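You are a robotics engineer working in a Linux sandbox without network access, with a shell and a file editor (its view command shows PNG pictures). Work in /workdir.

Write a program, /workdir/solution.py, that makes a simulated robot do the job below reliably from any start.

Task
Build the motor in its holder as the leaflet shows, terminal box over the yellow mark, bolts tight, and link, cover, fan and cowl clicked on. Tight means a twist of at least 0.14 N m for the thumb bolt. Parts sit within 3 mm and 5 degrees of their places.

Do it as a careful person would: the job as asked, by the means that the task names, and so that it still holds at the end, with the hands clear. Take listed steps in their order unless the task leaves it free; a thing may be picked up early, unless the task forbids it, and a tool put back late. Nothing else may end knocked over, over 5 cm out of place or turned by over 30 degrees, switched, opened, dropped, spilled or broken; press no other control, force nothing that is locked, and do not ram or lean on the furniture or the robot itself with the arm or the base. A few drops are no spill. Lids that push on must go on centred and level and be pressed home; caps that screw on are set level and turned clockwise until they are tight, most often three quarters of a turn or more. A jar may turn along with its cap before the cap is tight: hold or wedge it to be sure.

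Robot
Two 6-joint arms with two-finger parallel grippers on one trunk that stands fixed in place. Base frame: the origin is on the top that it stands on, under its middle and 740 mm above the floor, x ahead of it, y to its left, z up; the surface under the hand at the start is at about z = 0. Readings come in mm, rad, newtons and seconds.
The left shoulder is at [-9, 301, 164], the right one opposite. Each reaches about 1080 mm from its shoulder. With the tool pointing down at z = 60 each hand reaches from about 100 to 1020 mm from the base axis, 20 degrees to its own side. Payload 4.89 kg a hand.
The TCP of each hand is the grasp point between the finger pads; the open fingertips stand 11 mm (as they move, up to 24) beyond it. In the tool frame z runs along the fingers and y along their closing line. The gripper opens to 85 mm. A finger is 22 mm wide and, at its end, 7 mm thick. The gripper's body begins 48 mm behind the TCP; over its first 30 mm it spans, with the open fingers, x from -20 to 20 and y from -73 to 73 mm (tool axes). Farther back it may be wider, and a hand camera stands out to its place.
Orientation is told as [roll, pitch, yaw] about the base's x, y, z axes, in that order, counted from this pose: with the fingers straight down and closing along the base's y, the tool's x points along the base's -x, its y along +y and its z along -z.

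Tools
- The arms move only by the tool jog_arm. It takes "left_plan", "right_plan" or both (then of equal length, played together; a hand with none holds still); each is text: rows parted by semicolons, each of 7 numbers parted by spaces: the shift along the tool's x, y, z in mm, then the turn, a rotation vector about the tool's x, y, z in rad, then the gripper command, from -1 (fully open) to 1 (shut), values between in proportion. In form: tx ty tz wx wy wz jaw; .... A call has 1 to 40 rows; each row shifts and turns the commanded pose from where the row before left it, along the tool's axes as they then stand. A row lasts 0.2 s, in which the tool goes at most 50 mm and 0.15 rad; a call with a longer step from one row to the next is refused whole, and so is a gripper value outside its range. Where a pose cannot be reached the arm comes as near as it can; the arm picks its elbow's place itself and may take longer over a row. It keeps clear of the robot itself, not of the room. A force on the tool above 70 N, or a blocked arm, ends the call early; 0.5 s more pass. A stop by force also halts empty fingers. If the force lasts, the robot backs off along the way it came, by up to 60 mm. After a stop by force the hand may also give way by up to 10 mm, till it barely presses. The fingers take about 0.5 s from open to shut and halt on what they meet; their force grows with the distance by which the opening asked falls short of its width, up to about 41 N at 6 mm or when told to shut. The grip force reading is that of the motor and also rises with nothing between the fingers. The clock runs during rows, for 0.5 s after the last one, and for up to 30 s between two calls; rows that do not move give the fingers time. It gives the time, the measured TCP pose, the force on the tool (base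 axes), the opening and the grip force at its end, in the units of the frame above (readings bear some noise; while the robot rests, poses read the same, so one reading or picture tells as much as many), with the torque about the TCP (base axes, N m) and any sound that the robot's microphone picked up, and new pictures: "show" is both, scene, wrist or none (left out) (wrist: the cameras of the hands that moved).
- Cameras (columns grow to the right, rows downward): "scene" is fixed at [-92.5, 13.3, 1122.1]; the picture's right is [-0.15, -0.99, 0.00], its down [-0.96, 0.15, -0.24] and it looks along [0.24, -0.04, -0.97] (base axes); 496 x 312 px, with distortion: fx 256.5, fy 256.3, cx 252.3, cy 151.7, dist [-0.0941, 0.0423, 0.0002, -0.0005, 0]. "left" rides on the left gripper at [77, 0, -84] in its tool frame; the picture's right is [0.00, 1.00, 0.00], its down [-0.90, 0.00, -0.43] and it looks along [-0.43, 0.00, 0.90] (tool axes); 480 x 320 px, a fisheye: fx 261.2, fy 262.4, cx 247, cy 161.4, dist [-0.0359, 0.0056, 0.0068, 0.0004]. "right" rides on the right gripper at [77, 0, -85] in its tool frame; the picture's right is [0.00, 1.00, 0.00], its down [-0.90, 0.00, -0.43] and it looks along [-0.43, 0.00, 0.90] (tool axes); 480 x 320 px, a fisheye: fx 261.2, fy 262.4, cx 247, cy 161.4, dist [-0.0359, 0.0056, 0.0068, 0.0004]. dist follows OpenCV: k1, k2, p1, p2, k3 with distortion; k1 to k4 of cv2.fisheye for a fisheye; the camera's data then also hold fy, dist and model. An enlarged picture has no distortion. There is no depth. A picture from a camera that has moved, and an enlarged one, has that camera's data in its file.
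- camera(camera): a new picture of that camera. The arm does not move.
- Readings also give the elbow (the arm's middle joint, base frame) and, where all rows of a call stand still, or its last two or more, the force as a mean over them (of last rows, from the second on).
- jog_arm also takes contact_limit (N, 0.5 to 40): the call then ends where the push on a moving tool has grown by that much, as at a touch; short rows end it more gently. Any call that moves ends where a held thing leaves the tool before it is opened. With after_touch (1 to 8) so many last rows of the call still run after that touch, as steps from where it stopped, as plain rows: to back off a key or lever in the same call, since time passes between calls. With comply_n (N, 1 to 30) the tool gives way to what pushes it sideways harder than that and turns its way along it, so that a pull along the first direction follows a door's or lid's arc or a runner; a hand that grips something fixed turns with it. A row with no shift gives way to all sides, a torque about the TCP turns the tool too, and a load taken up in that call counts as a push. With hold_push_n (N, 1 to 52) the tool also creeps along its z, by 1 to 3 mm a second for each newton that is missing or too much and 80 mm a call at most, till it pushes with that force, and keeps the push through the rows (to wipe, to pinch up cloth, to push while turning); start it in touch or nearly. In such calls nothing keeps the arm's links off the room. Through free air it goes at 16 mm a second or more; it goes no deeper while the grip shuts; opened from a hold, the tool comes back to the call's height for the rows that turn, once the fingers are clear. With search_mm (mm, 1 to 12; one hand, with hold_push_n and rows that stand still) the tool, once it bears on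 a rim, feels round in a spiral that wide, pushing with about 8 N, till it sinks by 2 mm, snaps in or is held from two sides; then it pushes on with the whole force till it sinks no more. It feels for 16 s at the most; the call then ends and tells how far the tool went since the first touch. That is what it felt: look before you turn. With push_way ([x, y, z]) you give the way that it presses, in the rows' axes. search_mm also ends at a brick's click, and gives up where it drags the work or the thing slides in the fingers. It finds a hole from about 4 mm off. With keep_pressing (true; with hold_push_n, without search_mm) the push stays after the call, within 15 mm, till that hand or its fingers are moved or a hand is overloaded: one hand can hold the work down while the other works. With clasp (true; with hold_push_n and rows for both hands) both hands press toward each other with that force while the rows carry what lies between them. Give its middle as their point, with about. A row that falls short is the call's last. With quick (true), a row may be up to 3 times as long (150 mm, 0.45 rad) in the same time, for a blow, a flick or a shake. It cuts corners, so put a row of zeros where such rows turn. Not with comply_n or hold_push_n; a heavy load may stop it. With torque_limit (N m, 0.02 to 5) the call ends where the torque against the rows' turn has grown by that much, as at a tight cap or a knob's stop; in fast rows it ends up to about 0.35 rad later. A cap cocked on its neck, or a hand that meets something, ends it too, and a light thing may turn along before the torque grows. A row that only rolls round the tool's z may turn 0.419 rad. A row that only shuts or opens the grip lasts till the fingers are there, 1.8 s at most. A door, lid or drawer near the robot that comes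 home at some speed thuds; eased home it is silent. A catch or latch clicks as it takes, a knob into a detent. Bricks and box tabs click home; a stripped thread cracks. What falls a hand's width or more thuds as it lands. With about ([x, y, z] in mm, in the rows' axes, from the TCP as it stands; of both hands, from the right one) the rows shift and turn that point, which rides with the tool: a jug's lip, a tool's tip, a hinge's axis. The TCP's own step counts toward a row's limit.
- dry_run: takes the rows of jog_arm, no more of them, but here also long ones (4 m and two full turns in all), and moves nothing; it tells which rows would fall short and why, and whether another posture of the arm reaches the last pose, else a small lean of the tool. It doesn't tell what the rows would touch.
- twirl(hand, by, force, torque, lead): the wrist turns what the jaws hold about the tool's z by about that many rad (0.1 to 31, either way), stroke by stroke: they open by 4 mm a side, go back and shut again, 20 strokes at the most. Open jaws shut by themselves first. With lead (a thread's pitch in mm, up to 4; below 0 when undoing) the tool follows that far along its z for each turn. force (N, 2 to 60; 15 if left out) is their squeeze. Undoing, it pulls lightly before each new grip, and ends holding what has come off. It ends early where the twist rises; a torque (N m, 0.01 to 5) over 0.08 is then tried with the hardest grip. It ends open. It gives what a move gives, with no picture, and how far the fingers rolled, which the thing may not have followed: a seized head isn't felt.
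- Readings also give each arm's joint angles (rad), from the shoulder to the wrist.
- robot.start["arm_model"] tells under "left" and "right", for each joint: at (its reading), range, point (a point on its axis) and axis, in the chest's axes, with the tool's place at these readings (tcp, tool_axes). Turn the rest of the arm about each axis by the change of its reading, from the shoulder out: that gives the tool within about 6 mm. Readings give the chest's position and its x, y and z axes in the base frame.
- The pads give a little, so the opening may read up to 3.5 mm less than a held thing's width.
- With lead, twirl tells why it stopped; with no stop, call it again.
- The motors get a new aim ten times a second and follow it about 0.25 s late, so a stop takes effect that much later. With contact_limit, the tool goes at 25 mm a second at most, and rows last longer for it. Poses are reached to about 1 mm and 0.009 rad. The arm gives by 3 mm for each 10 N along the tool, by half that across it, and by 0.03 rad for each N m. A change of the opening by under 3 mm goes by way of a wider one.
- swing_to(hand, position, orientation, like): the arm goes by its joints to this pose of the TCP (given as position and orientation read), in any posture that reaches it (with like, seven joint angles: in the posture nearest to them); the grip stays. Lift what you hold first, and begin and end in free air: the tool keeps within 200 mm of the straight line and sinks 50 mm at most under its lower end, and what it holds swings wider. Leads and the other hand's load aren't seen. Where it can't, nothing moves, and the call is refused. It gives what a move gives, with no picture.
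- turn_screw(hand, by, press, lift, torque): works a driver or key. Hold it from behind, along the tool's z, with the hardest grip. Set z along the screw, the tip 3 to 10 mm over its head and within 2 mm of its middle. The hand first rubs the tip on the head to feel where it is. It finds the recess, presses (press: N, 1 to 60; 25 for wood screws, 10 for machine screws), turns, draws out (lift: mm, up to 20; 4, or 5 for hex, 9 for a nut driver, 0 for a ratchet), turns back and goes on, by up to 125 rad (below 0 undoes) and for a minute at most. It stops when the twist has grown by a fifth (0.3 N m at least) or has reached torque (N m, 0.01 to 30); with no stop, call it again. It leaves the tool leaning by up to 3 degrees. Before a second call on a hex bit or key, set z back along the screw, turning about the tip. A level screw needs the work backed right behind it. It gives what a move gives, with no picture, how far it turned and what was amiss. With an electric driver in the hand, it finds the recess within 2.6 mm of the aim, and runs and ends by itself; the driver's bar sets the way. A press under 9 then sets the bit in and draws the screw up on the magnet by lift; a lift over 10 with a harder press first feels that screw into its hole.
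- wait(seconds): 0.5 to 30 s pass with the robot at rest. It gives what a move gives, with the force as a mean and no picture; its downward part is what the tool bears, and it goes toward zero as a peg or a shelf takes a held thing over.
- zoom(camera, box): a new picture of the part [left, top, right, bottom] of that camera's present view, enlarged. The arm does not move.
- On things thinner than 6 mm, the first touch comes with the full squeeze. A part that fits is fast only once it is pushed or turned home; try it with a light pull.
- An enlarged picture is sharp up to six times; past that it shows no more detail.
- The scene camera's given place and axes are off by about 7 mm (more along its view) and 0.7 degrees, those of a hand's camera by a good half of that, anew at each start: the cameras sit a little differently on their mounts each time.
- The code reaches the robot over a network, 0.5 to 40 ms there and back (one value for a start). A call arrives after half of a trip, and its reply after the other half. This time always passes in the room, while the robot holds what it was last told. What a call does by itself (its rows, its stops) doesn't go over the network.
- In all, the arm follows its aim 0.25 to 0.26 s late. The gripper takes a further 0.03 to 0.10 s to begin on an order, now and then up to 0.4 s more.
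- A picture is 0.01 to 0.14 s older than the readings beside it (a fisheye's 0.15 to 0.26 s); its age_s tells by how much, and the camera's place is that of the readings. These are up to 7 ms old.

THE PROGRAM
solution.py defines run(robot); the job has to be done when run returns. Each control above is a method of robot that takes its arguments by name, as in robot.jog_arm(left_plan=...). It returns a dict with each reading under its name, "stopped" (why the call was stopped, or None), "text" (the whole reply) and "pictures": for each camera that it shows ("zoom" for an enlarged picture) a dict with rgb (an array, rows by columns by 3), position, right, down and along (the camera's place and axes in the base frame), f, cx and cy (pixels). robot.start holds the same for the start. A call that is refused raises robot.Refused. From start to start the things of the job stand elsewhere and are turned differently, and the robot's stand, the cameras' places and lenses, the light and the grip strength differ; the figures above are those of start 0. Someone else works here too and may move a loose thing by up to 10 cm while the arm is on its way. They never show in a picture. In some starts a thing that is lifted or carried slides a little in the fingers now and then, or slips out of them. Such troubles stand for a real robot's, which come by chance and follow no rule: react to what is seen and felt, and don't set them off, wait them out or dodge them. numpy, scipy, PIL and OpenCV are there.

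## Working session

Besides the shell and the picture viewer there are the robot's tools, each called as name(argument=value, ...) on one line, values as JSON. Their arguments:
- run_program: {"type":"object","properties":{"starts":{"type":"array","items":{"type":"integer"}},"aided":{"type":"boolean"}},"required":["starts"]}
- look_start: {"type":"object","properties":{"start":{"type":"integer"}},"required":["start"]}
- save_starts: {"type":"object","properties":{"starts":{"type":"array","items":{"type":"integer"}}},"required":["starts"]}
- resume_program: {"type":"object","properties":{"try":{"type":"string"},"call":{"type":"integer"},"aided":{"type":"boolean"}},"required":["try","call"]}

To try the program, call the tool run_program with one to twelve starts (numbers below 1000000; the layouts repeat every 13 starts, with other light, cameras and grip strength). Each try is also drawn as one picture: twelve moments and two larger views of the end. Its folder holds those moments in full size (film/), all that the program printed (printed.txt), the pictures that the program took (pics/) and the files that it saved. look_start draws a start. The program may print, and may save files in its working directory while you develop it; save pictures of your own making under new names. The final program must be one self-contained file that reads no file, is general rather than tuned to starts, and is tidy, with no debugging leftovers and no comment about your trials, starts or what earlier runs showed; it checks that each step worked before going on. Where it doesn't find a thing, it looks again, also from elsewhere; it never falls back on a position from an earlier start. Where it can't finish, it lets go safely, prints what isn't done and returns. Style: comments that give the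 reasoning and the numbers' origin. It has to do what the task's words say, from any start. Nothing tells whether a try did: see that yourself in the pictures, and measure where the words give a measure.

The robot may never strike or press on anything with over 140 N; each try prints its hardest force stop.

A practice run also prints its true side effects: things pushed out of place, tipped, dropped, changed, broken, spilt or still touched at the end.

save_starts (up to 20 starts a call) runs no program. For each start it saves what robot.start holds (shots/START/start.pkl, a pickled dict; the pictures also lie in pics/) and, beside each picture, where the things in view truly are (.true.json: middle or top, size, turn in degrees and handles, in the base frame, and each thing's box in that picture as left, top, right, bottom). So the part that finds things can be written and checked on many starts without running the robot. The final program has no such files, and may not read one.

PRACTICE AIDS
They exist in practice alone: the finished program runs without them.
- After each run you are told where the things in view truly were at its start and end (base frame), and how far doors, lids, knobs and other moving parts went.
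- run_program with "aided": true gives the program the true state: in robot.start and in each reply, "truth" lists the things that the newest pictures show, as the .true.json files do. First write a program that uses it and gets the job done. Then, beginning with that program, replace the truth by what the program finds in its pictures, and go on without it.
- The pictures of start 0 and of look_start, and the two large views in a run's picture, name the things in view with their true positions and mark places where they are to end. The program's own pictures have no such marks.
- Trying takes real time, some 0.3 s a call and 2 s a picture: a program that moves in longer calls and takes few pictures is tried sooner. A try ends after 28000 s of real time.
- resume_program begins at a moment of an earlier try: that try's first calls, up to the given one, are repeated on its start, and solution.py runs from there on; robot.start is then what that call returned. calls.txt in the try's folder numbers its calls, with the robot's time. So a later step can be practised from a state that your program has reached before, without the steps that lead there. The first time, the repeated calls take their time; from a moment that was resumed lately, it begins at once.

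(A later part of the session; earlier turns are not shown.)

```bash
cd /workdir; sed -n 1,300p src/f_job.py
```

```text
# ---------------------------------------------------------------------------
# The job
# ---------------------------------------------------------------------------

# One way to handle a part. grip: the tool's pose in the part's frame; target: where the part is
# put; drop: how far above the target it is let go; purpose: one of the four below.
Handling = collections.namedtuple('Handling', 'arm turn width grip target drop purpose cost')
FIT, TURN_OVER, STAND, LAY = 'fit it', 'turn it over', 'stand it on the table', 'lay it down as it lay'


def cheapest_first(ways):
    return sorted(ways, key=lambda way: way.cost)


def tip_corners(width):
    """The corners of the fingertips in the tool frame, opened to go round this width."""
    return [[x, y * (width / 2 + 12), tip_reach(width)] for x in (-11, 11) for y in (-1, 1)]


class Job(Bench):

    def __init__(self, robot):
        super().__init__(robot)
        self.held = None        # the pose of the part in the hand, in the tool frame
        self.tight = False

    def seat(self, part):
        """Where the part has to go: its ideal seat, moved along with its host where they meet."""
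        ideal = self.holder @ part.seat
        if part.host is None:
            return ideal
        mouth = part.host.play @ raised(ideal, part.entry)
        return pose(*mouth[:2, 3], ideal[2, 3], yaw_of(mouth))

    def off_seat(self, part, T):
        """How far the part at T is from its seat: sideways, upward, and its turn from the nearest
        of the ways round that look alike."""
        seat, period = self.seat(part), part.shape.period * DEG
        offset = apply(T - seat, part.shape.middle)
        return norm(offset[:2]), offset[2], period and wrap(yaw_of(T) - yaw_of(seat), period)

    def in_seat(self, part, T):
        """True if it is in or over its seat, however well."""
        aside, high, _ = self.off_seat(part, T)
        return aside < 4 and high > -6

    def is_home(self, part, T):
        """Within the task's 3 mm and 5 degrees by a margin; the bolts need the ears within 2 degrees."""
        aside, high, turn = self.off_seat(part, T)
        return aside < 2.5 and abs(high) < 1.5 and tilt_of(T) < 2.5 * DEG and abs(turn) < 1.7 * DEG

    def open_catches(self):
        """How many of the fitted parts are not clicked on: a catch snaps as it takes and pops as it lets go."""
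        heard = ''.join(arm.heard for arm in self.arms)
        return sum(p.click for p in self.parts if p.play is not None) - heard.count('snap') + heard.count('pop')

    # Choosing a grip

    def awkwardness(self, arm, part, T, width):
        """A cost for having the open hand at T, and for the way down to it."""
        hand, around = hand_balls(width + 12), self.around(arm)
        clearance = min(arm.clearance(raised(T, dz), hand, around) for dz in (0, 50, 100))
        if clearance < -5:
            return np.inf
        balls = arm.outer_balls(T, hand)
        room = self.room(np.vstack([balls + [0, 0, dz, 0] for dz in (0, 15, 30, 50, 75)]), part)
        if room < -2:
            return np.inf
        return max(35 - clearance, 0) ** 2 / 8 + 4 * max(15 - room, 0) + 1000 * (room < 1)

    def handlings(self, part, place, grips, targets, purpose):
        """The ways to bring the part from a place to one of the targets with one of the grips."""
        costs, ways = {}, []

        def cost_at(arm, T, width):
            key = arm, width, fingerprint(T)
            if key not in costs:
                costs[key] = self.awkwardness(arm, part, T, width)
            return costs[key]

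        for (tool, width, turn, cost), arm in itertools.product(grips, self.arms):
            cost += {STAND: 150, LAY: 400}.get(purpose, 0)
            cost += 25 * (arm is not self.arm) + 30 * part.tried.count((arm, turn))
            pick = place @ tool
            if any(way.cost < cost - 120 for way in ways) or abs(pick[2, 1]) > 0.3 or pick[2, 2] > -0.6:
                continue
            pick = raised(pick, max(1.5 - apply(pick, tip_corners(width))[:, 2].min(), 0))      # clear of the table
            grip, cost = inv(place) @ pick, cost + cost_at(arm, pick, width)
            drop = max(part.drop + part.top.tips - apply(grip, tip_corners(width))[:, 2].min(), 0)
            for target in targets if cost < np.inf else ():
                to_put = cost_at(arm, raised(target, drop * (purpose == FIT) + 5) @ grip, width)
                if to_put < 1000 and apply(target @ grip, tip_corners(width))[:, 2].min() > -1:
                    turning = np.abs(np.diff([arm.coordinates(T)[3] for T in (arm.aim, pick, target @ grip)]))
                    ways.append(Handling(arm, turn, width, grip, target, drop, purpose, cost + to_put + turning.sum()))
        return cheapest_first(ways)

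    def free_spots(self, part):
        """The roomiest place of the table on either side of the holder, each at eight yaws."""
        robot = np.vstack([self.around(arm) for arm in self.arms])

        def roominess(T):
            point = np.array([[*T[:2, 3], 10, 0]])
            return min(self.room(point, part, 70), gap(point, robot) - 50)

        spots = [max((self.holder @ pose(side * x, y) for x in range(110, 260, 20) for y in range(60, -140, -20)),
                     key=roominess) for side in (-1, 1)]
        return [T @ pose(yaw=yaw * DEG) for T in spots for yaw in range(0, 360, 45)]

    def detours(self, part):
        """Handlings that stand the part on a free spot, or lay it there with room for a proper grip.
        To stand up what lies on its side, the hand has to lean by 45 degrees."""
        spots = self.free_spots(part)
        rest = part.shape.resting(pose(*-part.place[:3, 3]) @ part.place)
        beds = [T @ rest for T in spots if self.room(moved_balls(T @ rest, part.balls()), part) > 5]
        grips = list(part.proper_grips((45, -45) if abs(rest[2, 2]) < 0.5 else (0,)))
        next_ways = [way for T in beds for way in self.handlings(part, T, grips, [T], LAY)[:1]]
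        beds = [way.target for way in cheapest_first(next_ways)[:6]] or beds
        ways = self.handlings(part, part.place, part.rough_grips(), beds, LAY)
        if part.shape.height < 50 and not part.overturned():
            ways += self.handlings(part, part.place, part.proper_grips(), spots, STAND)
        return ways

    def options(self, part):
        """The handlings, the best first. A part that is hard to get at, or lies so that no grip suits
        its seat, takes a detour. An overturned one has only to be picked up."""
        if part.overturned():
            ways = self.handlings(part, part.place, part.proper_grips(), [part.place], TURN_OVER)
        else:
            seats = [self.seat(part) @ pose(yaw=spin * DEG) for spin in range(0, 360, part.shape.period or 30)]
            ways = self.handlings(part, part.place, part.proper_grips(), seats, FIT)
        yield from (way for way in ways if way.cost < 200)
        yield from cheapest_first(ways + self.detours(part))

    def can_reach(self, part, T, way):
        self.take(way.arm)
        way.arm.opening = way.width + 12
        above = self.above(part, T, way)
        return self.can_travel(above, *way.arm.path([T @ way.grip], 6, start=above))

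    def choose(self, part):
        """The best handling that dry_run agrees to."""
        barred = set()
        for way in self.options(part):
            ends = {(way.arm, fingerprint(T @ way.grip)): T for T in (part.place, way.target)}
            if barred.isdisjoint(ends):
                barred.update(key for key, T in ends.items() if not self.can_reach(part, T, way))
            if barred.isdisjoint(ends):
                part.tried.append((way.arm, way.turn))
                return way
        self.lose(part)     # it, or what seems to be in the way, may have been misjudged
        raise Trouble('neither hand can get at it')

    def above(self, part, T, way):
        """The tool over the part at T, with a good view of it past the fingers."""
        tool = at_height(T @ way.grip, max(part.shape.top(T) + 45, 72))
        while self.room(moved_balls(tool, hand_balls(way.width + 12))) < 14:
            tool = raised(tool, 10)
        return tool

    # Seeing a part

    def look_at(self, part, T, reach):
        shape = part.shape
        return self.look(apply(T, [0, 0, 0.65 * shape.height]), max(shape.radius, 0.45 * shape.height) + reach + 4)

    def match(self, views, part, guesses, reach, shift, lift, tilt=0.0, turn=0.0):
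        """The part's pose in close pictures, and the share of its edges met: 0.5 to 0.95 for a true
        match, under 0.2 where there is nothing. The last four arguments tell how far the pose may
        change in each way."""
        upright_and_round = not part.shape.period and tilt_of(guesses[0]) < 20 * DEG
        spread = [shift, shift, lift, tilt, tilt, 0 if upright_and_round else turn]
        return locate(views, part.shape, guesses, reach, spread, self.things(part))

    def identify(self, part, views, lead):
        """The part's pose in close pictures of the lead's surroundings, and the share of its edges met."""
        shape, others, steepest = part.shape, self.things(part), max(map(tilt_of, part.rests(True))) + 25 * DEG

        def trust(T):       # the few edges of a mostly hidden pose are easily met by chance
            showing = np.median([shape.showing(view, T, others) for view in views])
            return 1 if self.in_seat(part, T) else min(showing / 0.7, 1)

        def fit(guesses, reach):        # what comes within 2.5 mm of the table rests on it
            T, share = self.match(views, part, guesses, reach, reach, reach, 0.15, 0.15)
            if -8 < shape.bottom(T) < 2.5:
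                T, share = self.match(views, part, [raised(T, -shape.bottom(T))], 2, 2, 0, 0.05, 0.05)
            return T, share * trust(T)

        def possible(T):
            return (tilt_of(T) < steepest and shape.bottom(T) > -3 and shape.painted(views, T) > 0.25
                    and (self.unclaimed(part, raised(T, 4)) or self.in_seat(part, T)))

        def weigh(T):       # fitted to each picture alone, since they disagree by some tenths of a mm
            fits = [self.match([view], part, [T], 1, 1, 0.5, 0.02, 0.02) for view in views]
            evidence = sum(shape.evidence(view, at, others) for view, (at, _) in zip(views, fits))
            return evidence * shape.painted(views, T), T, np.median([share for _, share in fits]) * trust(T)

        # What lies on something looks like a part on the table farther along the line of sight.
        groups = [shape.turnings(lead, 8)]
        for view in views[::2]:
            for _, T in self.sightings(part, [(view, apply(lead, shape.middle))], 100, True)[:5]:
                ray = view.camera[:3, 3] - apply(T, shape.middle)
                groups.append([pose(*ray * z / ray[2]) @ T for z in range(0, 90, 17)])
        fits = [(T, share) for T, share in (fit(guesses, 12) for guesses in groups) if possible(T)]
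        if not fits:
            return None, 0
        # That tells where it is. How it lies is told by weighing all the ways against each other.
        best = max(fits, key=lambda found: found[1])[0]
        spot = pose(*apply(best, shape.middle)[:2], shape.bottom(best))
        groups = [[T] for T in shape.lookalikes(best)] + [shape.turnings(spot @ T, 10) for T in part.rests(True)[1:]]
        poses = [best] + [fit(guesses, 3)[0] for guesses in groups]
        poses = [T for T in poses if tilt_of(T) < steepest and shape.bottom(T) > -3]
        evidence, best, share = max(map(weigh, poses), key=lambda found: found[0])
        for angle in 20, 10, 10, 5:     # a middling match may be leaning on something
            if 0.3 < share < 0.8:
                tilted = weigh(fit(shape.tiltings(best, angle), 3)[0])
                if tilted[0] > 1.1 * evidence:
                    evidence, best, share = tilted
        return best, share

    def inspect(self, part, lead):
        """The part's pose near the lead, however it lies and on whatever, or None. One picture
        cannot tell that, so it is looked at from four sides; twice, if it was at their border."""
        shape = part.shape
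        for _ in range(2):
            at = apply(lead, shape.middle)
            self.take(max(self.arms, key=lambda arm: len(self.stands(arm, at)) * (1.6 if arm is self.arm else 1)))
            lead, share = self.identify(part, self.look_round(at, max(shape.radius, shape.height / 2) + 50), lead)
            if share < 0.25 or norm(apply(lead, shape.middle) - at) < 35:
                break
        return lead if share > (0.37 if shape is ROTOR else 0.5) else None      # bare steel mirrors the table

    def search(self, part):
        """Follow the leads to a part; if there are none, look over the whole table for some.
        That does not show a part that has fallen onto the motor, so its seat is the last lead."""
        if not part.leads:
            self.survey()
            if part.shape in self.disturbed:
                part.leads.append(self.seat(part))
        while part.leads:
            lead, part.place = part.leads.pop(0), None
            part.place = self.inspect(part, lead)
            if part.place is None:
                part.dead_ends.append(apply(lead, part.shape.middle))
            else:
                part.leads = []
        if part.place is None:
            raise Trouble('it was not found')

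    def lose(self, part, *leads):
        part.place, part.play, part.leads = None, None, list(leads)
        self.disturbed.add(part.shape)

    def sight_loose(self, part):
        """Find out exactly where the part is, from just above it."""
        view = self.look_at(part, part.place, 14)
        guesses = part.shape.turnings(part.place, 6) if tilt_of(part.place) < 3 * DEG else [part.place]
        T, share = self.match([view], part, guesses, 14, 10, 0, turn=0.2)
        if share < 0.4:
            part.dead_ends.append(apply(part.place, part.shape.middle))
            self.lose(part)
            raise Trouble('it is not where it was seen')
        part.place = T

    def sight_slid(self, part, held, before):
        """The part's pose in the tool frame now, given a picture of it held as it was picked up.
        Both pictures get the same fit, so its errors cancel. Mostly a part slides up or down, or
        rolls between the pads. One camera tells other moves less well, so they have to fit better."""
        now, width = self.look_at(part, self.arm.measured() @ held, 8), self.arm.width()
        pads = now.tool @ pose(z=tip_reach(width) - 8)
        turns = range(-6, 7, 3) if part.shape.period and width > 50 else [0]

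        def fit(shift, pitches, handicap):
            freedom = shift, 4, 0.03 * any(pitches), 0.08 * any(turns)
            T, first = self.match([before], part, [before.tool @ held], 1, *freedom)
            unmoved = now.tool @ inv(before.tool) @ T
            guesses = [raised(pads @ pose(pitch=pitch * DEG) @ inv(pads) @ unmoved, dz) @ pose(yaw=turn * DEG)
                       for pitch in pitches for turn in turns for dz in range(-10, 7, 2)]
            T, share = self.match([now], part, guesses, 1 + 2 * shift, *freedom)
            shown, due = (part.shape.drawn(now, at, ())[2].sum() for at in (T, unmoved))
            share *= shown / max(shown, due, 1)     # a pose must not win by hiding edges
            return first - share + handicap, inv(now.tool) @ T @ inv(unmoved) @ now.tool @ held

        # Light and background alone change the share by up to 0.15. If nothing fits, it has not moved.
        answers = fit(0.3, [0], 0), fit(width / 20, range(-12, 13, 3), 0.17), (0.45, held)
        return min(answers, key=lambda answer: answer[0])[1]

    def sight_fitted(self, part):
        """True if the part that was let go in its seat shows there. One picture tells height poorly,
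        so that is taken as it was felt. Only a ring, which was dropped, is checked for it: its four
        circles tell it to 0.5 mm."""
        view = self.look_at(part, part.place, 8)
        if part.drop:
            T, share = self.match([view], part, [raised(part.place, dz) for dz in (0, 3, 6, 10)], 6, 3, 3, 0.1)
        else:
            T, share = self.match([view], part, part.shape.turnings(part.place, 3), 3, 2, 0, 0.02, 0.03)
        home = share > 0.5 and self.is_home(part, T)
        if home:
            part.place = T
        return home
```

```bash
cd /workdir; sed -n 300,600p src/f_job.py
```

```text
    # Handling a part

    def check_hold(self, way):
        if not self.arm.holds(way.width):
            raise Trouble('it is not in the fingers (%.1f mm)' % self.arm.width())

    def pick(self, part, way):
        """Grip the part and lift it off its pin or out of its hole. Gives a picture of it as gripped."""
        arm, T = self.arm, part.place @ way.grip
        self.held = inv(way.grip)
        arm.settle(at_height(T, arm.aim[2, 3] - 5))
        if arm.lower(T[2, 3], step=3) and arm.aim[2, 3] > T[2, 3] + 4:
            raise Trouble('the fingers met something')
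        too_low = (T - arm.measured())[2, 3]
        if too_low > 1:     # the fingertips would land before the part does
            arm.move(raised(arm.aim, too_low))
        arm.set_opening(0)
        self.check_hold(way)
        part.dead_ends = []
        # The fingers centre the part and turn it square; along their faces it stays where it was.
        self.held[[0, 2], 3] = (inv(arm.measured()) @ part.place)[[0, 2], 3]
        view = self.look_at(part, part.place, 8)
        arm.move(raised(arm.aim, 40), step=12)
        self.check_hold(way)
        return view

    def insert(self, part, way, picture):
        """Bring the held part to its seat. It is in when it has sunk far enough and has clicked
        or, if it has no catch, has not sunk beside its hole."""
        arm, picked, force = self.arm, self.held, 18 if part.click else 8       # the catches take at 6 to 12 N

        def is_in():
            aside, high, _ = self.off_seat(part, arm.measured() @ self.held)
            if part.click:
                return self.open_catches() < 0 and high < way.drop + 8
            return aside < 7 and high < way.drop + 2.5

        def hover():
            self.travel(raised(way.target, part.entry + 18) @ inv(self.held), (part, self.held))
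            self.check_hold(way)
            self.held = self.sight_slid(part, picked, picture)

        hover()
        for _ in range(3):
            home = way.target @ inv(self.held)
            arm.settle(raised(home, part.entry + 4))
            arm.lower(home[2, 3] - 4)
            self.check_hold(way)
            arm.press(force)
            if not is_in():
                arm.feel_in(force + 2)
            if is_in():
                return
            arm.move(at_height(arm.aim, home[2, 3] + part.entry + 18), step=6)
            hover()
        raise Jam('it would not go in')

    def hand_over(self, part, way):
        """Right an overturned part: this hand swings inward until it points up, over the middle of
        the table, and the other takes the part from above. Gives the handling that sets it down."""
        giver, taker, held = self.arm, self.other(self.arm), self.held
        meeting, aside = giver.polar(-56 * DEG, 420, 480), taker.polar(-50 * DEG, 250, 580)
        swing = [meeting @ pose(pitch=angle * DEG) for angle in range(0, 205, 6)]
        swing = swing[:np.argmin([tilt_of(T @ held) for T in swing]) + 1]
        # The hands grip across each other; their 22 mm wide fingers pass only on a wider part.
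        width = part.top.widths.get((way.turn + 90) % 360, way.width)
        tips = part.top.tips if way.width > 23 else part.under.tips + 1
        grips = [pose(0, 0, tips + tip_reach(width), (way.turn + turn) * DEG) @ DOWN for turn in (-90, 90)]
        grip = min(grips, key=lambda grip: abs(taker.posture(swing[-1] @ held @ grip)['twist']))
        self.travel(meeting, (part, held))
        taker.opening = width + 14
        taker.move(*taker.parking_way()[::-1], aside)
        try:
            if giver.follow(swing + swing[-1:]):
                raise Trouble('the hand could not turn it over')
            T = giver.measured() @ held @ grip
            taker.move(at_height(T, aside[2, 3]))
            taker.settle(raised(T, 25))
            taker.lower(T[2, 3], step=3)
            taker.set_opening(0)
            if not taker.holds(width):
                taker.set_opening(width + 14)
                raise Trouble('the other hand missed it')
            giver.set_opening(way.width + 14)
        finally:
            taker.move(at_height(taker.aim, aside[2, 3]), aside, step=30)
            giver.follow(swing[np.argmax([T[:3, 2] @ giver.aim[:3, 2] for T in swing])::-1])
            self.arm, idle = (giver, taker) if taker.opening else (taker, giver)
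            idle.opening = 85
            idle.move(*idle.parking_way())
        self.held = inv(grip)
        target = min(self.free_spots(part), key=lambda T: self.awkwardness(taker, part, T @ grip, width))
        return Handling(taker, None, width, grip, target, 0, STAND, 0)

    def set_down(self, part, place):
        arm, T = self.arm, place @ inv(self.held)
        self.travel(raised(T, 50), (part, self.held))
        arm.settle(raised(T, 36))
        arm.lower(T[2, 3] - 4)
        if arm.aim[2, 3] > T[2, 3] + 5:     # it has missed its pin or its hole in a rack
            arm.feel_in(10)
        part.place = place

    def put_back(self, part, origin):
        try:
            self.set_down(part, origin)
        except Trouble:     # it is better set down on the spot than dropped
            self.arm.lower(0)
        part.leads = [self.arm.measured() @ self.held]

    def let_go(self, width):
        """Open a little, and rise until there is room to open wide."""
        arm, swept = self.arm, np.vstack([hand_balls(opening) for opening in range(10, 86, 15)])
        arm.set_opening(width + 10)
        T = raised(arm.aim, 30)
        while self.room(moved_balls(T, swept)) < 14:
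            T = raised(T, 5)
        arm.move(T, step=20)
        arm.set_opening(85)

    def carry(self, part, way):
        """Pick the part up and put it where the handling says. If that fails while it is held, it
        is put back. If it fell, it will be looked for where it was picked and under the hand."""
        origin = part.place
        try:
            picture = self.pick(part, way)
            if way.purpose == TURN_OVER:
                way = self.hand_over(part, way)
                origin = way.target
            if way.purpose == FIT:
                self.insert(part, way, picture)
                part.place = way.target
            else:
                self.set_down(part, way.target)
                if way.purpose == LAY:      # it may roll or tip
                    part.leads = [way.target]
        except Trouble:
            below = self.arm.aim @ self.held
            below = way.target if self.in_seat(part, below) else at_height(below, 0)
            self.lose(part, *[below][:int(norm((below - origin)[:2, 3]) > 50)], origin)
            if self.arm.holds(way.width):
                self.put_back(part, origin)
            raise
        finally:
            self.let_go(way.width)

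    def tamp(self, part):
        """Press a ring down with the fingertips, on both sides of the shaft. True if they get down
        to where its top should be, and no farther."""
        arm = self.arm
        arm.opening = 13
        T = pose(*apply(part.place, [0, 0, part.shape.height + tip_reach(13)]), yaw_of(arm.aim @ DOWN)) @ DOWN
        arm.settle(at_height(T, arm.aim[2, 3] + 10))
        arm.lower(T[2, 3] - 4)
        arm.press(10)
        high = (arm.aim - T)[2, 3]
        self.let_go(3)
        return -3 < high < 1

    def attempt(self, part):
        """One go at a part. True once it is fitted."""
        if part.place is None or part.leads:
            self.search(part)
        if self.is_home(part, part.place) and not part.click:
            return True
        if part.drop and self.in_seat(part, part.place):        # a ring there needs only tamping
            part.place = self.seat(part)
        else:
            way, expected = self.choose(part), part.place
            self.travel(self.above(part, part.place, way))
            self.sight_loose(part)
            turned = norm(as_vector(inv(expected) @ part.place)[3:]) > 15 * DEG
            if turned or not self.can_reach(part, part.place, way):
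                return False        # it lies otherwise than the grip was chosen for
            self.carry(part, way)
            if not self.in_seat(part, part.place):
                return False
        if not (self.sight_fitted(part) or part.click or part.drop and self.tamp(part)):
            self.lose(part, part.place)
            raise Trouble('it does not sit right')
        return True

    # The bolts

    def over_bolt(self, bolt):
        """Bring the open fingers round the bolt's head, in the middle of the widest turn that the
        hand has room for there, and give that turn. Their tips stay over the rear shield's rim."""
        arm, hand, around = self.arm, hand_balls(30), self.around(self.arm)
        x, y, top = apply(bolt.place, [0, 0, BOLT.height])
        poses = [pose(x, y, top - 7 + tip_reach(20), yaw * DEG) @ DOWN for yaw in range(0, 360, 10)]
        poses.sort(key=lambda T: arm.coordinates(T)[3])
        runs = itertools.groupby(poses, key=lambda T: arm.clearance(T, hand, around) > 15)
        free = max((list(run) for clear, run in runs if clear), key=len, default=[])
        if len(free) < 12:
            raise Trouble('the %s hand has no room to turn it' % arm.side)
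        T = free[len(free) // 2]
        arm.opening = 32
        self.travel(raised(T, 30))
        arm.settle(raised(T, 12))
        if arm.lower(T[2, 3], step=3) and arm.aim[2, 3] > T[2, 3] + 2:
            raise Trouble('the fingers met something')
        return (len(free) - 2) * 10 * DEG

    def run_down(self, bolt):
        """Give the bolt 3.5 of its 4 turns (1 mm each) in long strokes with a light grip."""
        arm, total = self.arm, 3.5 * 2 * np.pi
        strokes = int(np.ceil(total / self.over_bolt(bolt)))
        sweep = total / strokes

        def roll(angle, sink=0.0, **options):
            n = int(np.ceil(abs(angle) / 0.4))
            return arm.follow([arm.aim @ pose(0, 0, sink * i / n, angle * i / n) for i in range(1, n + 1)], **options)

        for stroke in range(strokes):
            roll(-sweep if stroke else -sweep / 2)
            arm.set_opening(15.5)
            stop = roll(sweep, sweep / (2 * np.pi), torque_limit=0.2)
            arm.set_opening(29)
            if stop:
                break
        self.let_go(20)
        bolt.place = raised(bolt.place, -3.5)

    def tighten(self, bolt):
        """Turn the bolt until it takes 0.2 N m: the 0.14 asked for, and twice the reading's noise
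        on top. Gives how far it still turned."""
        arm = self.arm
        self.over_bolt(bolt)
        reply = arm.call('twirl', hand=arm.side, by=9, force=15, torque=0.2, lead=1.0)
        arm.aim = arm.measured()
        self.let_go(20)
        if 'torque asked for' not in (reply['stopped'] or ''):
            raise Trouble('the %s is not tight yet' % bolt.name)
        return float(reply['fingers rolled'])

    def fasten(self, bolts):
        """One bolt done up alone levers the rear shield out of its seat, so both are run down first.
        Then they are tightened in turn until one of them no longer gives."""
        high, other_is_tight = list(bolts), False
        for bolt in bolts * 6:
            try:
                while high:
                    self.run_down(high.pop())
                self.tight = abs(self.tighten(bolt)) < 0.3 and other_is_tight
                other_is_tight = True
            except Trouble as trouble:
                print(trouble)
                other_is_tight = False
            if self.tight:
                return
        raise Trouble('the bolts do not get tight')

    # The whole of it

    def advance(self, part):
        """Have a go at a part. If it jams on the part fitted just before, or a catch has come open,
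        the earlier part is seen to first."""
        part.goes += 1
        if part.goes > 10:
            raise Trouble('the %s could not be fitted' % part.name)
        try:
            if self.attempt(part):
                spin = yaw_of(part.place) - yaw_of(self.seat(part)) - self.off_seat(part, part.place)[2]
                part.play = part.place @ inv(self.holder @ part.seat @ pose(yaw=spin))
                print('%s: fitted' % part.name)
        except (Trouble, self.robot.Refused) as trouble:
            print('%s: %s' % (part.name, trouble))
            if isinstance(trouble, Jam) and part.host is self.parts[self.parts.index(part) - 1]:
                self.lose(part.host, part.host.place)
        if self.open_catches() > 0:
            last = [p for p in self.parts if p.click and p.play is not None][-1]
            self.lose(last, last.place)

    def build(self):
        bolts = [p for p in self.parts if p.shape is BOLT]
        while loose := [p for p in self.parts if p.play is None]:
            if not self.tight and bolts[-1] not in loose:
                self.fasten(bolts)
                print('bolts: tight')
            self.advance(loose[0])

    def stand_clear(self):
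        if self.arm:
            self.arm.follow(self.arm.path([at_height(self.arm.aim, max(self.arm.aim[2, 3], 300))]))


def run(robot):
    job = Job(robot)
    try:
        job.build()
        print('The motor is built.')
    except (Trouble, robot.Refused) as trouble:
        missing = [p.name for p in job.parts if p.play is None] + ['tightening the bolts'] * (not job.tight)
        print('Stopped: %s. Not done: %s.' % (trouble, ', '.join(missing)))
    job.stand_clear()
```

```bash
cd /workdir; cat dev/hooks.py dev/drop.py dev/dbg.py; cat tools/mkdrop.py; cat tools/mock.py
```

```text
# ---- development only: log every fit ----
_locate=locate
_fits=None
_quiet=[]
nm=lambda s:[k for k,v in globals().items() if v is s][0]
_idf=Job.identify
_ids=[]
def _id(s,part,views,lead):
    _quiet.append(1);t=_time.process_time()
    try: T,share=_idf(s,part,views,lead)
    finally: _quiet.pop()
    _ids.append(dict(kind='inspect',part=s.parts.index(part),ns=[v.n for v in views],lead=lead,T=T,share=share,mounts={a.side:a.mount for a in s.arms},holder=s.holder,leaflet=s.leaflet,racks={nm(k):P for k,P in s.racks.items()},places=[p.place for p in s.parts],plays=[p.play for p in s.parts]))
    _pickle.dump(_ids,open('ids.pkl','wb'))
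    print('  IDENT %d #%d'%(len(_ids)-1,views[0].n),part.name,'share %.2f'%share,T is not None and (apply(T,part.shape.middle).round(1),round(tilt_of(T)/DEG),T[:2,2].round(1)),'cpu %.0f'%(_time.process_time()-t))
    return T,share
Job.identify=_id
def locate(views,shape,guesses,reach,spread,others=()):
    global _fits
    t=_time.process_time()
    T,share=_locate(views,shape,guesses,reach,spread,others)
    if _quiet: return T,share
    f=_sys._getframe(1);job=f.f_locals['self'];part=f.f_locals.get('part');g=f.f_back if part else f
    why=g.f_code.co_name if g.f_code.co_name[0]!='<' and g.f_code.co_name!='fit' else g.f_back.f_code.co_name
    _fits=_fits or open('fits.pkl','wb')
    _pickle.dump(dict(n=views[0].n,ns=[v.n for v in views],why=why,part=part and part.name,shape=nm(shape),guesses=guesses,reach=reach,spread=spread,others=[(nm(s),P) for s,P in others],T=T,share=share,mount=views[0].mount,holder=job.holder),_fits);_fits.flush()
    print('  FIT #%d'%views[0].n,why,nm(shape),'share %.2f'%share,'mid',apply(T,shape.middle).round(1),'tilt %.1f yaw %.0f'%(tilt_of(T)/DEG,yaw_of(T)/DEG),'d',apply(T-guesses[0],shape.middle).round(1),'cpu %.1f'%(_time.process_time()-t))
    return T,share
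_look=Bench.look
def _l(s,*a):
    v=_look(s,*a);v.n=s.robot.n;return v
Bench.look=_l
_cal=Bench.calibrate
def _c(s):
    _cal(s);print('  CAL',s.arm.side,as_vector(inv(MOUNT)@s.arm.mount)*[1,1,1,57.3,57.3,57.3],s.holder[:2,3],yaw_of(s.holder)/DEG)
Bench.calibrate=_c
_as=Bench.assign
def _a(s,loose,found):
    _as(s,loose,found);print('  ASSIGN',' '.join('%s%s%s'%(p.name.split()[-1],None if p.place is None else apply(p.place,p.shape.middle).round().astype(int).tolist(),'?'*len(p.leads)) for p in loose).replace(', ',','))
Bench.assign=_a
_in=Job.inspect
def _i(s,part,lead):
    T=_in(s,part,lead);tr=[(t['centre'],t['tilt']) for t in s.robot.truth if part.name.split()[-1] in t['name'].split()[-1] and (t['name']==part.name or 'shield' not in t['name'])]
    print('  INSPECT',part.name,'lead',apply(lead,part.shape.middle).round(),'->',T is not None and (apply(T,part.shape.middle).round(1).tolist(),round(tilt_of(T)/DEG)),'true',tr);return T
Job.inspect=_i
_ch=Job.choose
def _c2(s,part):
    t=_time.process_time();w=_ch(s,part);g=w.grip
    print('  CHOOSE',part.name,s.arm.side,w.turn,{FIT:'',STAND:'STAND',LAY:'LAY w%.0f'%w.width,TURN_OVER:'OVER'}[w.purpose],'lean %.0f'%(tilt_of(part.place@g@DOWN)/DEG),'drop %.1f'%w.drop,'cost %.0f %.0f'%(s.awkwardness(s.arm,part,part.place@g,w.width),s.awkwardness(s.arm,part,raised(w.target,w.drop+5)@g,w.width)),'cpu %.1f'%(_time.process_time()-t));return w
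Job.choose=_c2

# ---- development only: let parts go in mid-air, to practise picking them up again ----
_TAB={(-103.3, -3.2, 829.1): (42, [4, 6, 10, 11]), (-175.2, -141.2, 1106.8): (43, [5, 8, 9]), (-398.6, -35.3, 1452.3): (44, [7, 8, 11, 12]), (-240.2, -1198.0, 963.7): (26, [0, 3, 6, 9]), (-93.9, -20.1, 1102.0): (29, [1, 4, 7, 10]), (-300.3, -56.2, 1451.6): (30, [2, 5, 11, 12]), (-77.9, -96.5, 1154.5): (35, [3, 6, 8, 10]), (-93.9, -0.5, 836.2): (38, [1, 3, 7, 11]), (-124.1, -80.1, 1168.2): (39, [0, 5, 6, 12]), (-106.9, -75.0, 1105.0): (40, [3, 4, 9, 10]), (-99.8, -0.5, 831.5): (41, [1, 6, 7, 11]), (-56.5, -68.7, 1107.7): (45, [5, 8, 9, 12])}
_travel=Bench.travel
def _tr(s,goal,load=None):
    if not hasattr(s,'_drops'):
        seed,s._drops=_TAB.get(tuple(round(float(c),1) for c in s.robot.start['pictures']['scene']['position']),(0,[]));s._rng=np.random.default_rng(seed)
    if load and _sys._getframe(1).f_code.co_name=='insert' and s.parts.index(load[0]) in s._drops:
        s._drops.remove(s.parts.index(load[0]));arm=s.arm
        poses=arm.path(s.route(goal,load),30);k=int(s._rng.integers(1,len(poses)-1))
        print('  TESTDROP',load[0].name,'row',k,'of',len(poses),poses[k][:3,3])
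        w=arm.width();rows=list(arm.plan(poses[:k+2]).values())[0].split(';')
        rows[k:]=[r.rsplit(' ',1)[0]+' %.3f'%(1-(w+14)/42.5) for r in rows[k:]]
        arm.call('jog_arm',**{arm.side+'_plan':';'.join(rows)});arm.aim=arm.measured();arm.set_opening(0)
        raise Trouble('let go for practice')
    return _travel(s,goal,load)
Bench.travel=_tr

# ---- development only ----
import sys as _sys, pickle as _pickle, time as _time
class _Rec:
    def __init__(s,robot):
        s._r=robot;s.start=robot.start;s.Refused=robot.Refused;s.n=0;s.f=open('log.pkl','wb');s.truth={}
        s._t(robot.start)
    def _t(s,r):
        if 'truth' in r: s.truth=r['truth']
    def __getattr__(s,name):
        def f(**k):
            r=getattr(s._r,name)(**k);s.n+=1;s._t(r)
            q=dict(r)
            if q.get('pictures'):
                q['pictures']={c:dict(p,rgb=cv2.imencode('.png',np.asarray(p['rgb'],np.uint8))[1]) for c,p in q['pictures'].items()}
            _pickle.dump((s.n,name,k,q),s.f);s.f.flush()
            side=k.get('hand') or ('left' if 'left_plan' in k else 'right')
            if side+'_position' in r:
                ex=' | '.join(l[:150] for l in r['text'].split('\n') if not l.startswith(('left_','right_','chest','clock','pictures','left joints','right joints','force stops')))
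                print('   #%d %.0fs %s %s'%(s.n,r['clock'],name[:5],side[0]),r[side+'_position'],r[side+'_orientation'],'F',r.get(side+'_mean force',r[side+'_force']),'T',r[side+'_ft_torque'],'w',r[side+'_grip_width'],r[side+'_gripper_force'],{a:b for a,b in k.items() if 'plan' not in a} or '',ex)
            else: print('   #%d %s'%(s.n,name),k if name!='dry_run' else r['text'][:150])
            return r
        return f
_run=run
def run(robot):
    real=_sys.stdout
    _sys.stdout=open("out.txt","w",buffering=1)
    np.set_printoptions(precision=2,suppress=True,linewidth=200)
    t=_time.time()
    try: _run(_Rec(robot))
    finally:
        print('real time %.0f cpu %.0f'%(_time.time()-t,_time.process_time()))
        _sys.stdout=real
        print(''.join([l for l in open('out.txt') if not l.startswith(' ')][-6:])[-700:])
# mkdrop.py start:part,part ... -> dev/drop.py
import sys,pickle
tab={}
for a in sys.argv[1:]:
    s,ps=a.split(':');st=pickle.load(open(f'/workdir/shots/{s}/start.pkl','rb'))
    tab[tuple(round(float(c),1) for c in st['pictures']['scene']['position'])]=(int(s),[int(p) for p in ps.split(',')])
print(tab)
open('/workdir/dev/drop.py','w').write('''
# ---- development only: let parts go in mid-air, to practise picking them up again ----
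_TAB=%r
_travel=Bench.travel
def _tr(s,goal,load=None):
    if not hasattr(s,'_drops'):
        seed,s._drops=_TAB.get(tuple(round(float(c),1) for c in s.robot.start['pictures']['scene']['position']),(0,[]));s._rng=np.random.default_rng(seed)
    if load and _sys._getframe(1).f_code.co_name=='hover' and s.parts.index(load[0]) in s._drops:
        s._drops.remove(s.parts.index(load[0]));arm=s.arm
        poses=arm.path(s.route(goal,load),30);k=int(s._rng.integers(1,len(poses)-1))
        print('  TESTDROP',load[0].name,'row',k,'of',len(poses),poses[k][:3,3])
        w=arm.width();rows=list(arm.plan(poses[:k+2]).values())[0].split(';')
        rows[k:]=[r.rsplit(' ',1)[0]+' %%.3f'%%(1-(w+14)/42.5) for r in rows[k:]]
        arm.call('jog_arm',**{arm.side+'_plan':';'.join(rows)});arm.aim=arm.measured();arm.set_opening(0)
        raise Trouble('let go for practice')
    return _travel(s,goal,load)
Bench.travel=_tr
'''%tab)
exec(open('/workdir/tools/common.py').read())
HOLD={s:max(out['holder'],key=lambda c:c[0])[1] for s,out,th,_ in pickle.load(open('/workdir/tmp/det.pkl','rb'))}
TH={s:th for s,out,th,_ in pickle.load(open('/workdir/tmp/det.pkl','rb'))}
HOLD[1]=pose(198.25,20.1,0,-1.569);TH[1]=truth0(1)+[dict(name='fan cowl',centre=[183,-325,12],foot_top_z=[0,25],yaw=0)]
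class Fake:
    Refused=ValueError
    def __init__(s,l):
        s.start=pickle.load(open(f'/workdir/shots/{l}/start.pkl','rb'));s.rows=0;s.lf=(999,0)
        s.T={a:Arm(s,a,s.start).measured() for a in('left','right')};s.w={'left':85,'right':85};s.wd={}
    def rep(s):
        r=dict(stopped=None,text='',heard='snap' if 1 else '')
        for a,T in s.T.items():
            r[a+'_position']=T[:3,3];r[a+'_orientation']=Rotation.from_matrix((T@DOWN)[:3,:3]).as_euler('xyz');r[a+'_grip_width']=s.w[a]
        return r
    def jog_arm(s,**k):
        a='left' if 'left_plan' in k else 'right'
        for row in k[a+'_plan'].split(';'):
            v=np.array(row.split(),float);assert norm(v[:3])<=50 and (norm(v[3:6])<=.15 or norm(v[3:5])<1e-4 and abs(v[5])<.419),v
            s.T[a]=s.T[a]@nudge(v[:6]);s.w[a]=max((1-v[6])*42.5,s.wd.get(a,0));s.rows+=1
            if s.J.leaflet is not None:
                A=Arm(s,a,s.start);P=A.posture(s.T[a]);s.lf=min(s.lf,(LEAFLET.room(s.J.leaflet,A.outer_balls(s.T[a],hand_balls(s.w[a]))),round(s.T[a][2,3])))
            assert s.T[a][2,2]>0 or abs(Arm(s,a,s.start).posture(s.T[a])['twist'])<172*DEG
        return s.rep()
    def twirl(s,**k):return dict(s.rep(),stopped='the twist at the wrist rose to the torque asked for',**{'fingers rolled':0.1})
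    def dry_run(s,**k):
        assert len(list(k.values())[0].split(';'))<=40
        return dict(text='ok')
class MJ(Job):
    def survey(s):
        th=list(TH[s.l]);s.holder=s.W@HOLD[s.l]
        for p in s.parts:
            t=[t for t in th if KIND.get(t['name']) is p.shape][0];th=[u for u in th if u['name']!=t['name'] or norm(np.subtract(u['centre'],t['centre']))>5];p.place=s.W@tpose(t)
            if not p.shape.period:p.place=pose(*p.place[:3,3])
        s.leaflet=([tpose(t)@pose(0,-94,4,roll=55*DEG) for t in truth0(s.l) if t['name']=='leaflet']+[s.holder@pose(-106,178,4,3*DEG,roll=55*DEG)])[0]
        s.infer_racks();assert len(s.racks)==2
        for arm in s.arms:
            s.take(arm)
            for n in (0,1):s.travel(s.station(arm,n))
            s.log.append(str(len(s.look_round(apply(s.holder,[0,-4,25]),90)))+'/%d'%len(s.stands(arm,apply(s.holder,[0,-4,25]))))
    def look(s,*a):return None
    def sight_loose(s,p):pass
    def inspect(s,p,lead):return lead
    def sight_slid(s,p,h,b):return h
    def sight_fitted(s,p):return True
    def attempt(s,p):
        if s.holder is None:s.survey()
        if REST and not p.tried:
            r=p.rests(True);k=min(REST,len(r)-1) if REST>0 else -1
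            xy=p.place[:2,3] if not p.floor else s.free_spots(p)[0][:2,3] if p.drop else s.racks[BLOCK][:2,3]+[-70,0]
            p.place=pose(*xy,0,np.random.rand()*7)@r[k]
        return Job.attempt(s,p)
    def hand_over(s,p,w):
        s.robot.wd[s.other(s.arm).side]=p.top.widths.get((w.turn+90)%360,w.width);return Job.hand_over(s,p,w)
    def choose(s,part):
        w=Job.choose(s,part);g=w.grip;s.robot.wd[s.arm.side]=w.width
        s.log.append('%s%s%s%s:%.0f/%.0f'%(part.name.split()[-1][:3],s.arm.side[0].upper(),{FIT:'',STAND:'*',LAY:'~',TURN_OVER:'@'}[w.purpose],'^%.0f'%(tilt_of(g@DOWN)/DEG) if tilt_of(g@DOWN)>.01 else '',s.awkwardness(s.arm,part,part.place@g,w.width),s.awkwardness(s.arm,part,raised(w.target,w.drop+5)@g,w.width)));return w
REST=int(os.environ.get('REST',0))
if __name__=='__main__':
  for l in map(int,sys.argv[1:]) if sys.argv[1:] else range(13):
    t=time.process_time();R=Fake(l);J=R.J=MJ(R);J.l=l;J.log=[];J.W=np.eye(4)
    import io,contextlib
    o=io.StringIO()
    try:
        with contextlib.redirect_stdout(o):J.build()
    except Trouble as e: J.log.append('TROUBLE '+str(e))
    print(l,'rows',R.rows,'leaf %.0f@%d'%R.lf,'cpu %.0f'%(time.process_time()-t),' '.join(J.log),[x for x in o.getvalue().split('\n') if x and 'fitted' not in x and 'tight' not in x])
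```

```bash
cd /workdir; cat tools/mc.py; cat tools/brief.sh tools/seg.sh tools/ed.py; ls runs | tail -30
```

```text
# Monte Carlo: can fallen parts be gripped?
import sys
argv=sys.argv;sys.argv=argv[:1];__name__='x'
exec(open('/workdir/tools/mock.py').read())
from multiprocessing import Pool
def sample(seed):
    rng=np.random.default_rng(seed);l=int(rng.integers(13));R=Fake(l);J=R.J=MJ(R);J.l=l;J.log=[];J.W=np.eye(4)
    J.look_round=lambda *a:[];J.stands=lambda *a:[];J.survey();k=int(rng.integers(13));p=J.parts[k]
    for q in J.parts[:k]: q.play=np.eye(4);q.place=J.holder@q.seat
    rests=p.rests(True);rests=rests[1:] if p.floor else rests
    body=np.vstack([MAST]+[[[*a.base[:2],16,95]] for a in J.arms])
    lo,hi=p.shape.corners[::2],p.shape.corners[1::2];B=np.vstack([lo+(hi-lo)*f for f in np.linspace(0,1,6)]);B=np.c_[B,np.full(len(B),.3)]
    def free(T):
        b=moved_balls(T,B);return J.room(b,p)>0 and gap(b,body)>0
    while True:
        xy=p.place[:2,3]+(J.seat(p)-p.place)[:2,3]*rng.random()+rng.normal(0,25,2)
        T=pose(*xy,0,rng.random()*7)@rests[rng.integers(len(rests))]
        if free(T):break
    a=rng.random()*7;hit=False
    for _ in range(int(rng.exponential(70))):
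        N=pose(np.cos(a),np.sin(a))@T
        if not free(N):hit=True;break
        T=N
    p.place=T;return J,p,l,hit
def one(seed):
    import io,contextlib
    J,p,l,hit=sample(seed);t=time.process_time();J.log=[];T=p.place;o=io.StringIO();ok=False
    J.robot.start=J.robot.start;J.open_catches=lambda:-1
    try:
        for _ in range(5):
            if J.attempt(p):ok=True;break
    except Trouble as e:J.log.append(str(e))
    return seed,l,p.name,round(tilt_of(T)/DEG),apply(T,p.shape.middle).round(),hit,ok,' '.join(J.log),round(time.process_time()-t)
sys.modules['x']=sys.modules['__main__']
if argv[0].endswith('mc.py'):
    seeds=range(*map(int,argv[1].split('-'))) if '-' in argv[1] else list(map(int,argv[1:]))
    with Pool(2) as P: O=P.map(one,seeds,2)
    touch=lambda o:re.search(r':1\d\d\d',o[7])
    for o in O:
        if not o[6] or touch(o) or os.environ.get('ALL'): print(*o)
    print(len(O),'hit',sum(o[5] for o in O),'failed',sum(not o[6] for o in O),'touch',sum(bool(touch(o)) for o in O),'max cpu',max(o[8] for o in O))
# brief.sh RUN [starts]
r=$(printf %03d $1); shift
for d in $( [ $# -gt 0 ] && for s in "$@"; do echo runs/${r}_start$s; done || ls -d runs/${r}_start*); do echo "== ${d#*start}"; grep -v -E '^   #|FIT|CAL|ASSIGN|IDENT|: fitted|bolts: tight|is built|real time|let go for practice' $d/out.txt | grep -v -E 'CHOOSE [a-z ]+ (left|right) [0-9]+  lean (0|12) ' | sed -E 's/; the commanded pose.*//; s/ cpu [0-9.]+$//; s/  +/ /g; s/\.0\b//g; s/, /,/g' | cut -c1-170; done
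# seg.sh RUN START pattern before after
grep -B$4 -A$5 -m1 -- "$3" runs/$(printf %03d $1)_start$2/out.txt | sed -E 's/head pan, tilt: \[[^]]*\]//; s/ T \[[^]]*\]//; s/jog_a //; s/, /,/g; s/\.0\b//g; s/ +/ /g' | cut -c1-${6:-190}

def sub(p,*pairs):
    p='/workdir/src/'+p if '/' not in p else p
    s=open(p).read()
    for a,b in zip(pairs[::2],pairs[1::2]):
        assert s.count(a)==1,(p,a,s.count(a))
        s=s.replace(a,b)
    open(p,'w').write(s)
def between(p,a,b,new):
    p='/workdir/src/'+p if '/' not in p else p
    s=open(p).read();i=s.index(a);j=s.index(b,i) if b else len(s)
    open(p,'w').write(s[:i]+new+s[j:])
031_start40
031_start41
031_start42
031_start43
031_start44
031_start45
032_start46
032_start47
032_start48
032_start49
032_start50
032_start51
032_start52
032_start53
032_start54
032_start55
032_start56
032_start57
033_start26
033_start29
033_start30
033_start35
033_start38
033_start39
033_start40
033_start41
033_start42
033_start43
033_start44
033_start45
```

```bash
cd /workdir; export OMP_NUM_THREADS=1 OPENBLAS_NUM_THREADS=1; cat tools/common.py | head -20; (timeout 550 python tools/mock.py > tmp/m0.txt 2>&1 &) ; REST=1 timeout 550 python tools/mock.py 0 3 5 8 11 > tmp/m1.txt 2>&1; cat tmp/m0.txt tmp/m1.txt | cut -c1-520
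```

```text
import pickle,glob,sys,os,json,re,time,collections
import numpy as np, cv2
np.set_printoptions(precision=2,suppress=True,linewidth=200)
for _f in sorted(glob.glob('/workdir/src/*.py')): exec(compile(open(_f).read(),_f,'exec'))
def rundir(run,start=None): return glob.glob('/workdir/runs/%03d_start%s'%(run,'*' if start is None else start))[0]
def starts(run): return sorted(int(d.split('start')[-1]) for d in glob.glob('/workdir/runs/%03d_start*'%run))
def load(run,start=None):
    f=open(rundir(run,start)+'/log.pkl','rb');out={};last={}
    while True:
        try:n,name,k,r=pickle.load(f)
        except Exception:break
        if 'left_position' in r:last=r
        r['name']=name;r['args']=k;r['last']=last;out[n]=r
    return out
def pic(r):
    p=dict(list(r['pictures'].values())[0]);p['rgb']=cv2.imdecode(p['rgb'],1);return p
def vw(r,mounts=None):
    s=r['args']['camera'];v=View(pic(r),r['last'][s+'_position'],mounts[s] if mounts else MOUNT,r['last'][s+'_grip_width']);v.side=s;return v
def overlay(v,items,sc=2,others=(),gain=1.4):
    im=cv2.resize(np.clip(v.picture['rgb'][...,::-1]*float(gain),0,255).astype(np.uint8),None,fx=sc,fy=sc,interpolation=cv2.INTER_CUBIC if sc>=1 else cv2.INTER_AREA)
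0 rows 1805 leaf 78@39 cpu 16 4/10 4/10 shiL:0/14 beaR:23/15 staR:0/0 linR*:55/0 linR:0/29 covR:0/21 rotR:0/37 sleR:20/56 beaR:33/37 shiR:0/24 bolR:0/9 bolR:0/9 fanL:0/21 cowL:0/7 []
1 rows 1722 leaf 85@47 cpu 12 4/10 4/10 shiL:0/14 beaR:23/15 staR:0/0 linR:0/29 covR:0/21 rotR:0/37 sleR:20/56 beaR:33/37 shiR:6/24 bolR:0/9 bolR:0/9 fanL:0/21 cowL:2/7 []
2 rows 1796 leaf 87@39 cpu 15 4/10 4/10 shiL:0/14 beaL:47/15 staL:0/0 linR*:86/0 linR:0/29 covR:0/21 rotR:0/37 sleR:20/56 beaR:33/37 shiR^12:3/12 bolR:0/9 bolR:0/9 fanL:0/21 cowL:0/7 []
3 rows 1708 leaf 73@92 cpu 12 4/10 4/10 shiL:9/14 beaR:23/15 staR:0/0 linR:20/29 covR:0/21 rotR:0/37 sleR:20/56 beaR:33/37 shiL:0/24 bolL:0/9 bolL:0/9 fanL:0/21 cowL:0/7 []
4 rows 1695 leaf 71@92 cpu 12 4/10 4/10 shiL:13/14 beaR:23/15 staR:0/0 linR^12:0/32 covR:23/21 rotR:0/37 sleR:20/56 beaR:33/37 shiR^12:0/12 bolR:0/9 bolR:0/9 fanR:0/21 cowL:19/7 []
5 rows 1800 leaf 47@47 cpu 12 4/10 4/10 shiL:0/14 beaR:23/15 staR:0/0 linL:5/29 covR:30/21 rotR:0/37 sleR:20/56 beaR:33/37 shiL:0/24 bolL:0/9 bolL:0/9 fanL:0/21 cowL^12:13/2 []
6 rows 1795 leaf 68@92 cpu 14 4/10 4/10 shiL^12:0/11 beaR:28/15 staR:0/0 linR:0/29 covR*:101/0 covR:0/21 rotR:0/37 sleR:20/56 beaR:33/37 shiR^12:0/12 bolR:0/9 bolR:0/9 fanL:0/21 cowL:0/7 []
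7 rows 1780 leaf 68@92 cpu 14 4/10 4/10 shiR:26/14 beaR:55/15 staR:0/0 linR:26/29 covR*:82/0 covR:0/21 rotR:0/37 sleR:20/56 beaR:33/37 shiR:0/24 bolR:0/9 bolR:0/9 fanR:0/21 cowL:0/7 []
8 rows 1699 leaf 72@359 cpu 12 4/10 4/10 shiR:0/14 beaR:23/15 staR:0/0 linR:102/29 covR:0/21 rotR:0/37 sleR:20/56 beaR:33/37 shiR:0/24 bolR:0/9 bolR:0/9 fanR:0/21 cowL:0/7 []
9 rows 1728 leaf 56@92 cpu 11 4/10 4/10 shiL:0/14 beaR:23/15 staR:0/0 linR:0/29 covR:0/21 rotR:0/37 sleR:20/56 beaR:33/37 shiR:5/24 bolR:0/9 bolR:0/9 fanR:0/21 cowL:25/7 []
10 rows 1708 leaf 90@47 cpu 12 4/10 4/10 shiL:0/14 beaR:23/15 staR:0/0 linR^12:0/32 covR:0/21 rotR:0/37 sleR:20/56 beaR:33/37 shiR:9/24 bolR:0/9 bolR:0/9 fanL:0/21 cowL:67/7 []
11 rows 1792 leaf 30@39 cpu 12 4/10 4/10 shiL:0/14 beaL:23/15 staL:9/0 linL:33/29 covL:0/21 rotL:1/37 sleL^12:26/53 beaL:73/37 shiR:0/24 bolL:0/9 bolR:0/9 fanR:0/21 cowR:0/7 []
12 rows 1714 leaf 72@39 cpu 12 4/10 4/10 shiL:0/14 beaL:23/15 staL:0/0 linR:45/29 covR:0/21 rotR:0/37 sleR:20/56 beaR:33/37 shiR:0/24 bolR:0/9 bolR:0/9 fanL:0/21 cowL:0/7 []
0 rows 3348 leaf 45@28 cpu 44 4/10 4/10 shiL@^180:0/0 shiR:0/14 beaR:0/15 staR@^180:0/0 staL:0/0 linR~^90:27/0 linR*^45:0/0 linR:0/29 covR~^90:0/0 covL*^45:1/0 covL:0/21 rotL~^90:0/0 rotL^45:0/30 sleL:0/56 beaL:0/31 shiR@^180:0/0 shiL:0/24 bolL~^84:0/0 bolL^45:0/0 bolL~^84:8/0 bolL^45:0/0 fanL@^180:0/0 fanR:0/21 cowR^45:0/4 []
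3 rows 3225 leaf 45@27 cpu 39 4/10 4/10 shiL@^180:8/3 shiR:0/14 beaR:0/15 staR@^180:0/0 staL:0/0 linR~^90:0/0 linR*^45:0/0 linR:0/29 covR~^90:0/0 covR*^45:0/0 covR:0/21 rotR^45:30/30 sleR:0/56 beaR:0/31 shiL@^180:0/0 shiR:0/24 bolR~^84:10/0 bolR^45:0/0 bolR~^84:10/0 bolR^45:0/0 fanL@^180:0/0 fanR:0/21 cowR^45:0/4 []
5 rows 3599 leaf 20@30 cpu 47 4/10 4/10 shiL@^180:0/0 shiR:0/14 beaR:0/15 staR@^180:0/0 staL:0/0 linL~^90:1/0 linL*^45:0/0 linL:0/29 covR~^90:0/0 covR*^45:17/0 covR:0/21 rotL~^90:15/0 rotR^45:0/30 sleR:0/56 beaR:0/31 shiL@^180:0/0 shiR:0/24 bolL~^84:51/0 bolL^45:0/0 bolL~^84:51/0 bolL^45:11/0 fanL@^180:0/0 fanR:0/21 cowL~^90:16/0 cowL^45:0/1 []
8 rows 3391 leaf 34@28 cpu 41 4/10 4/10 shiR@^180:0/0 shiL:0/14 beaR:0/15 staR@^180:0/0 staL:0/0 linR~^90:3/0 linR*^45:0/0 linR:0/29 covR*^45:20/0 covL:0/21 rotL^45:128/30 sleR:0/56 beaR:0/31 shiR@^180:0/0 shiL:0/24 bolL~^84:26/0 bolL^45:0/0 bolL~^84:29/0 bolL^45:0/0 fanL@^180:0/0 fanR:0/21 cowL~^90:0/0 cowL^45:0/4 []
11 rows 3304 leaf 4@35 cpu 38 4/10 4/10 shiL@^180:0/0 shiR:0/14 beaR:0/15 staR@^180:0/0 staL:0/0 linL~^90:2/0 linL*^45:0/0 linL:0/29 covL*^45:0/0 covR:0/21 rotR~^90:60/0 rotR^45:0/30 sleR:0/56 beaR:0/32 shiR@^180:0/0 shiL:0/24 bolR~^84:18/0 bolR^45:0/0 bolR~^84:20/0 bolR^45:0/7 fanR@^180:0/0 fanL:0/21 cowL^45:0/102 []
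```

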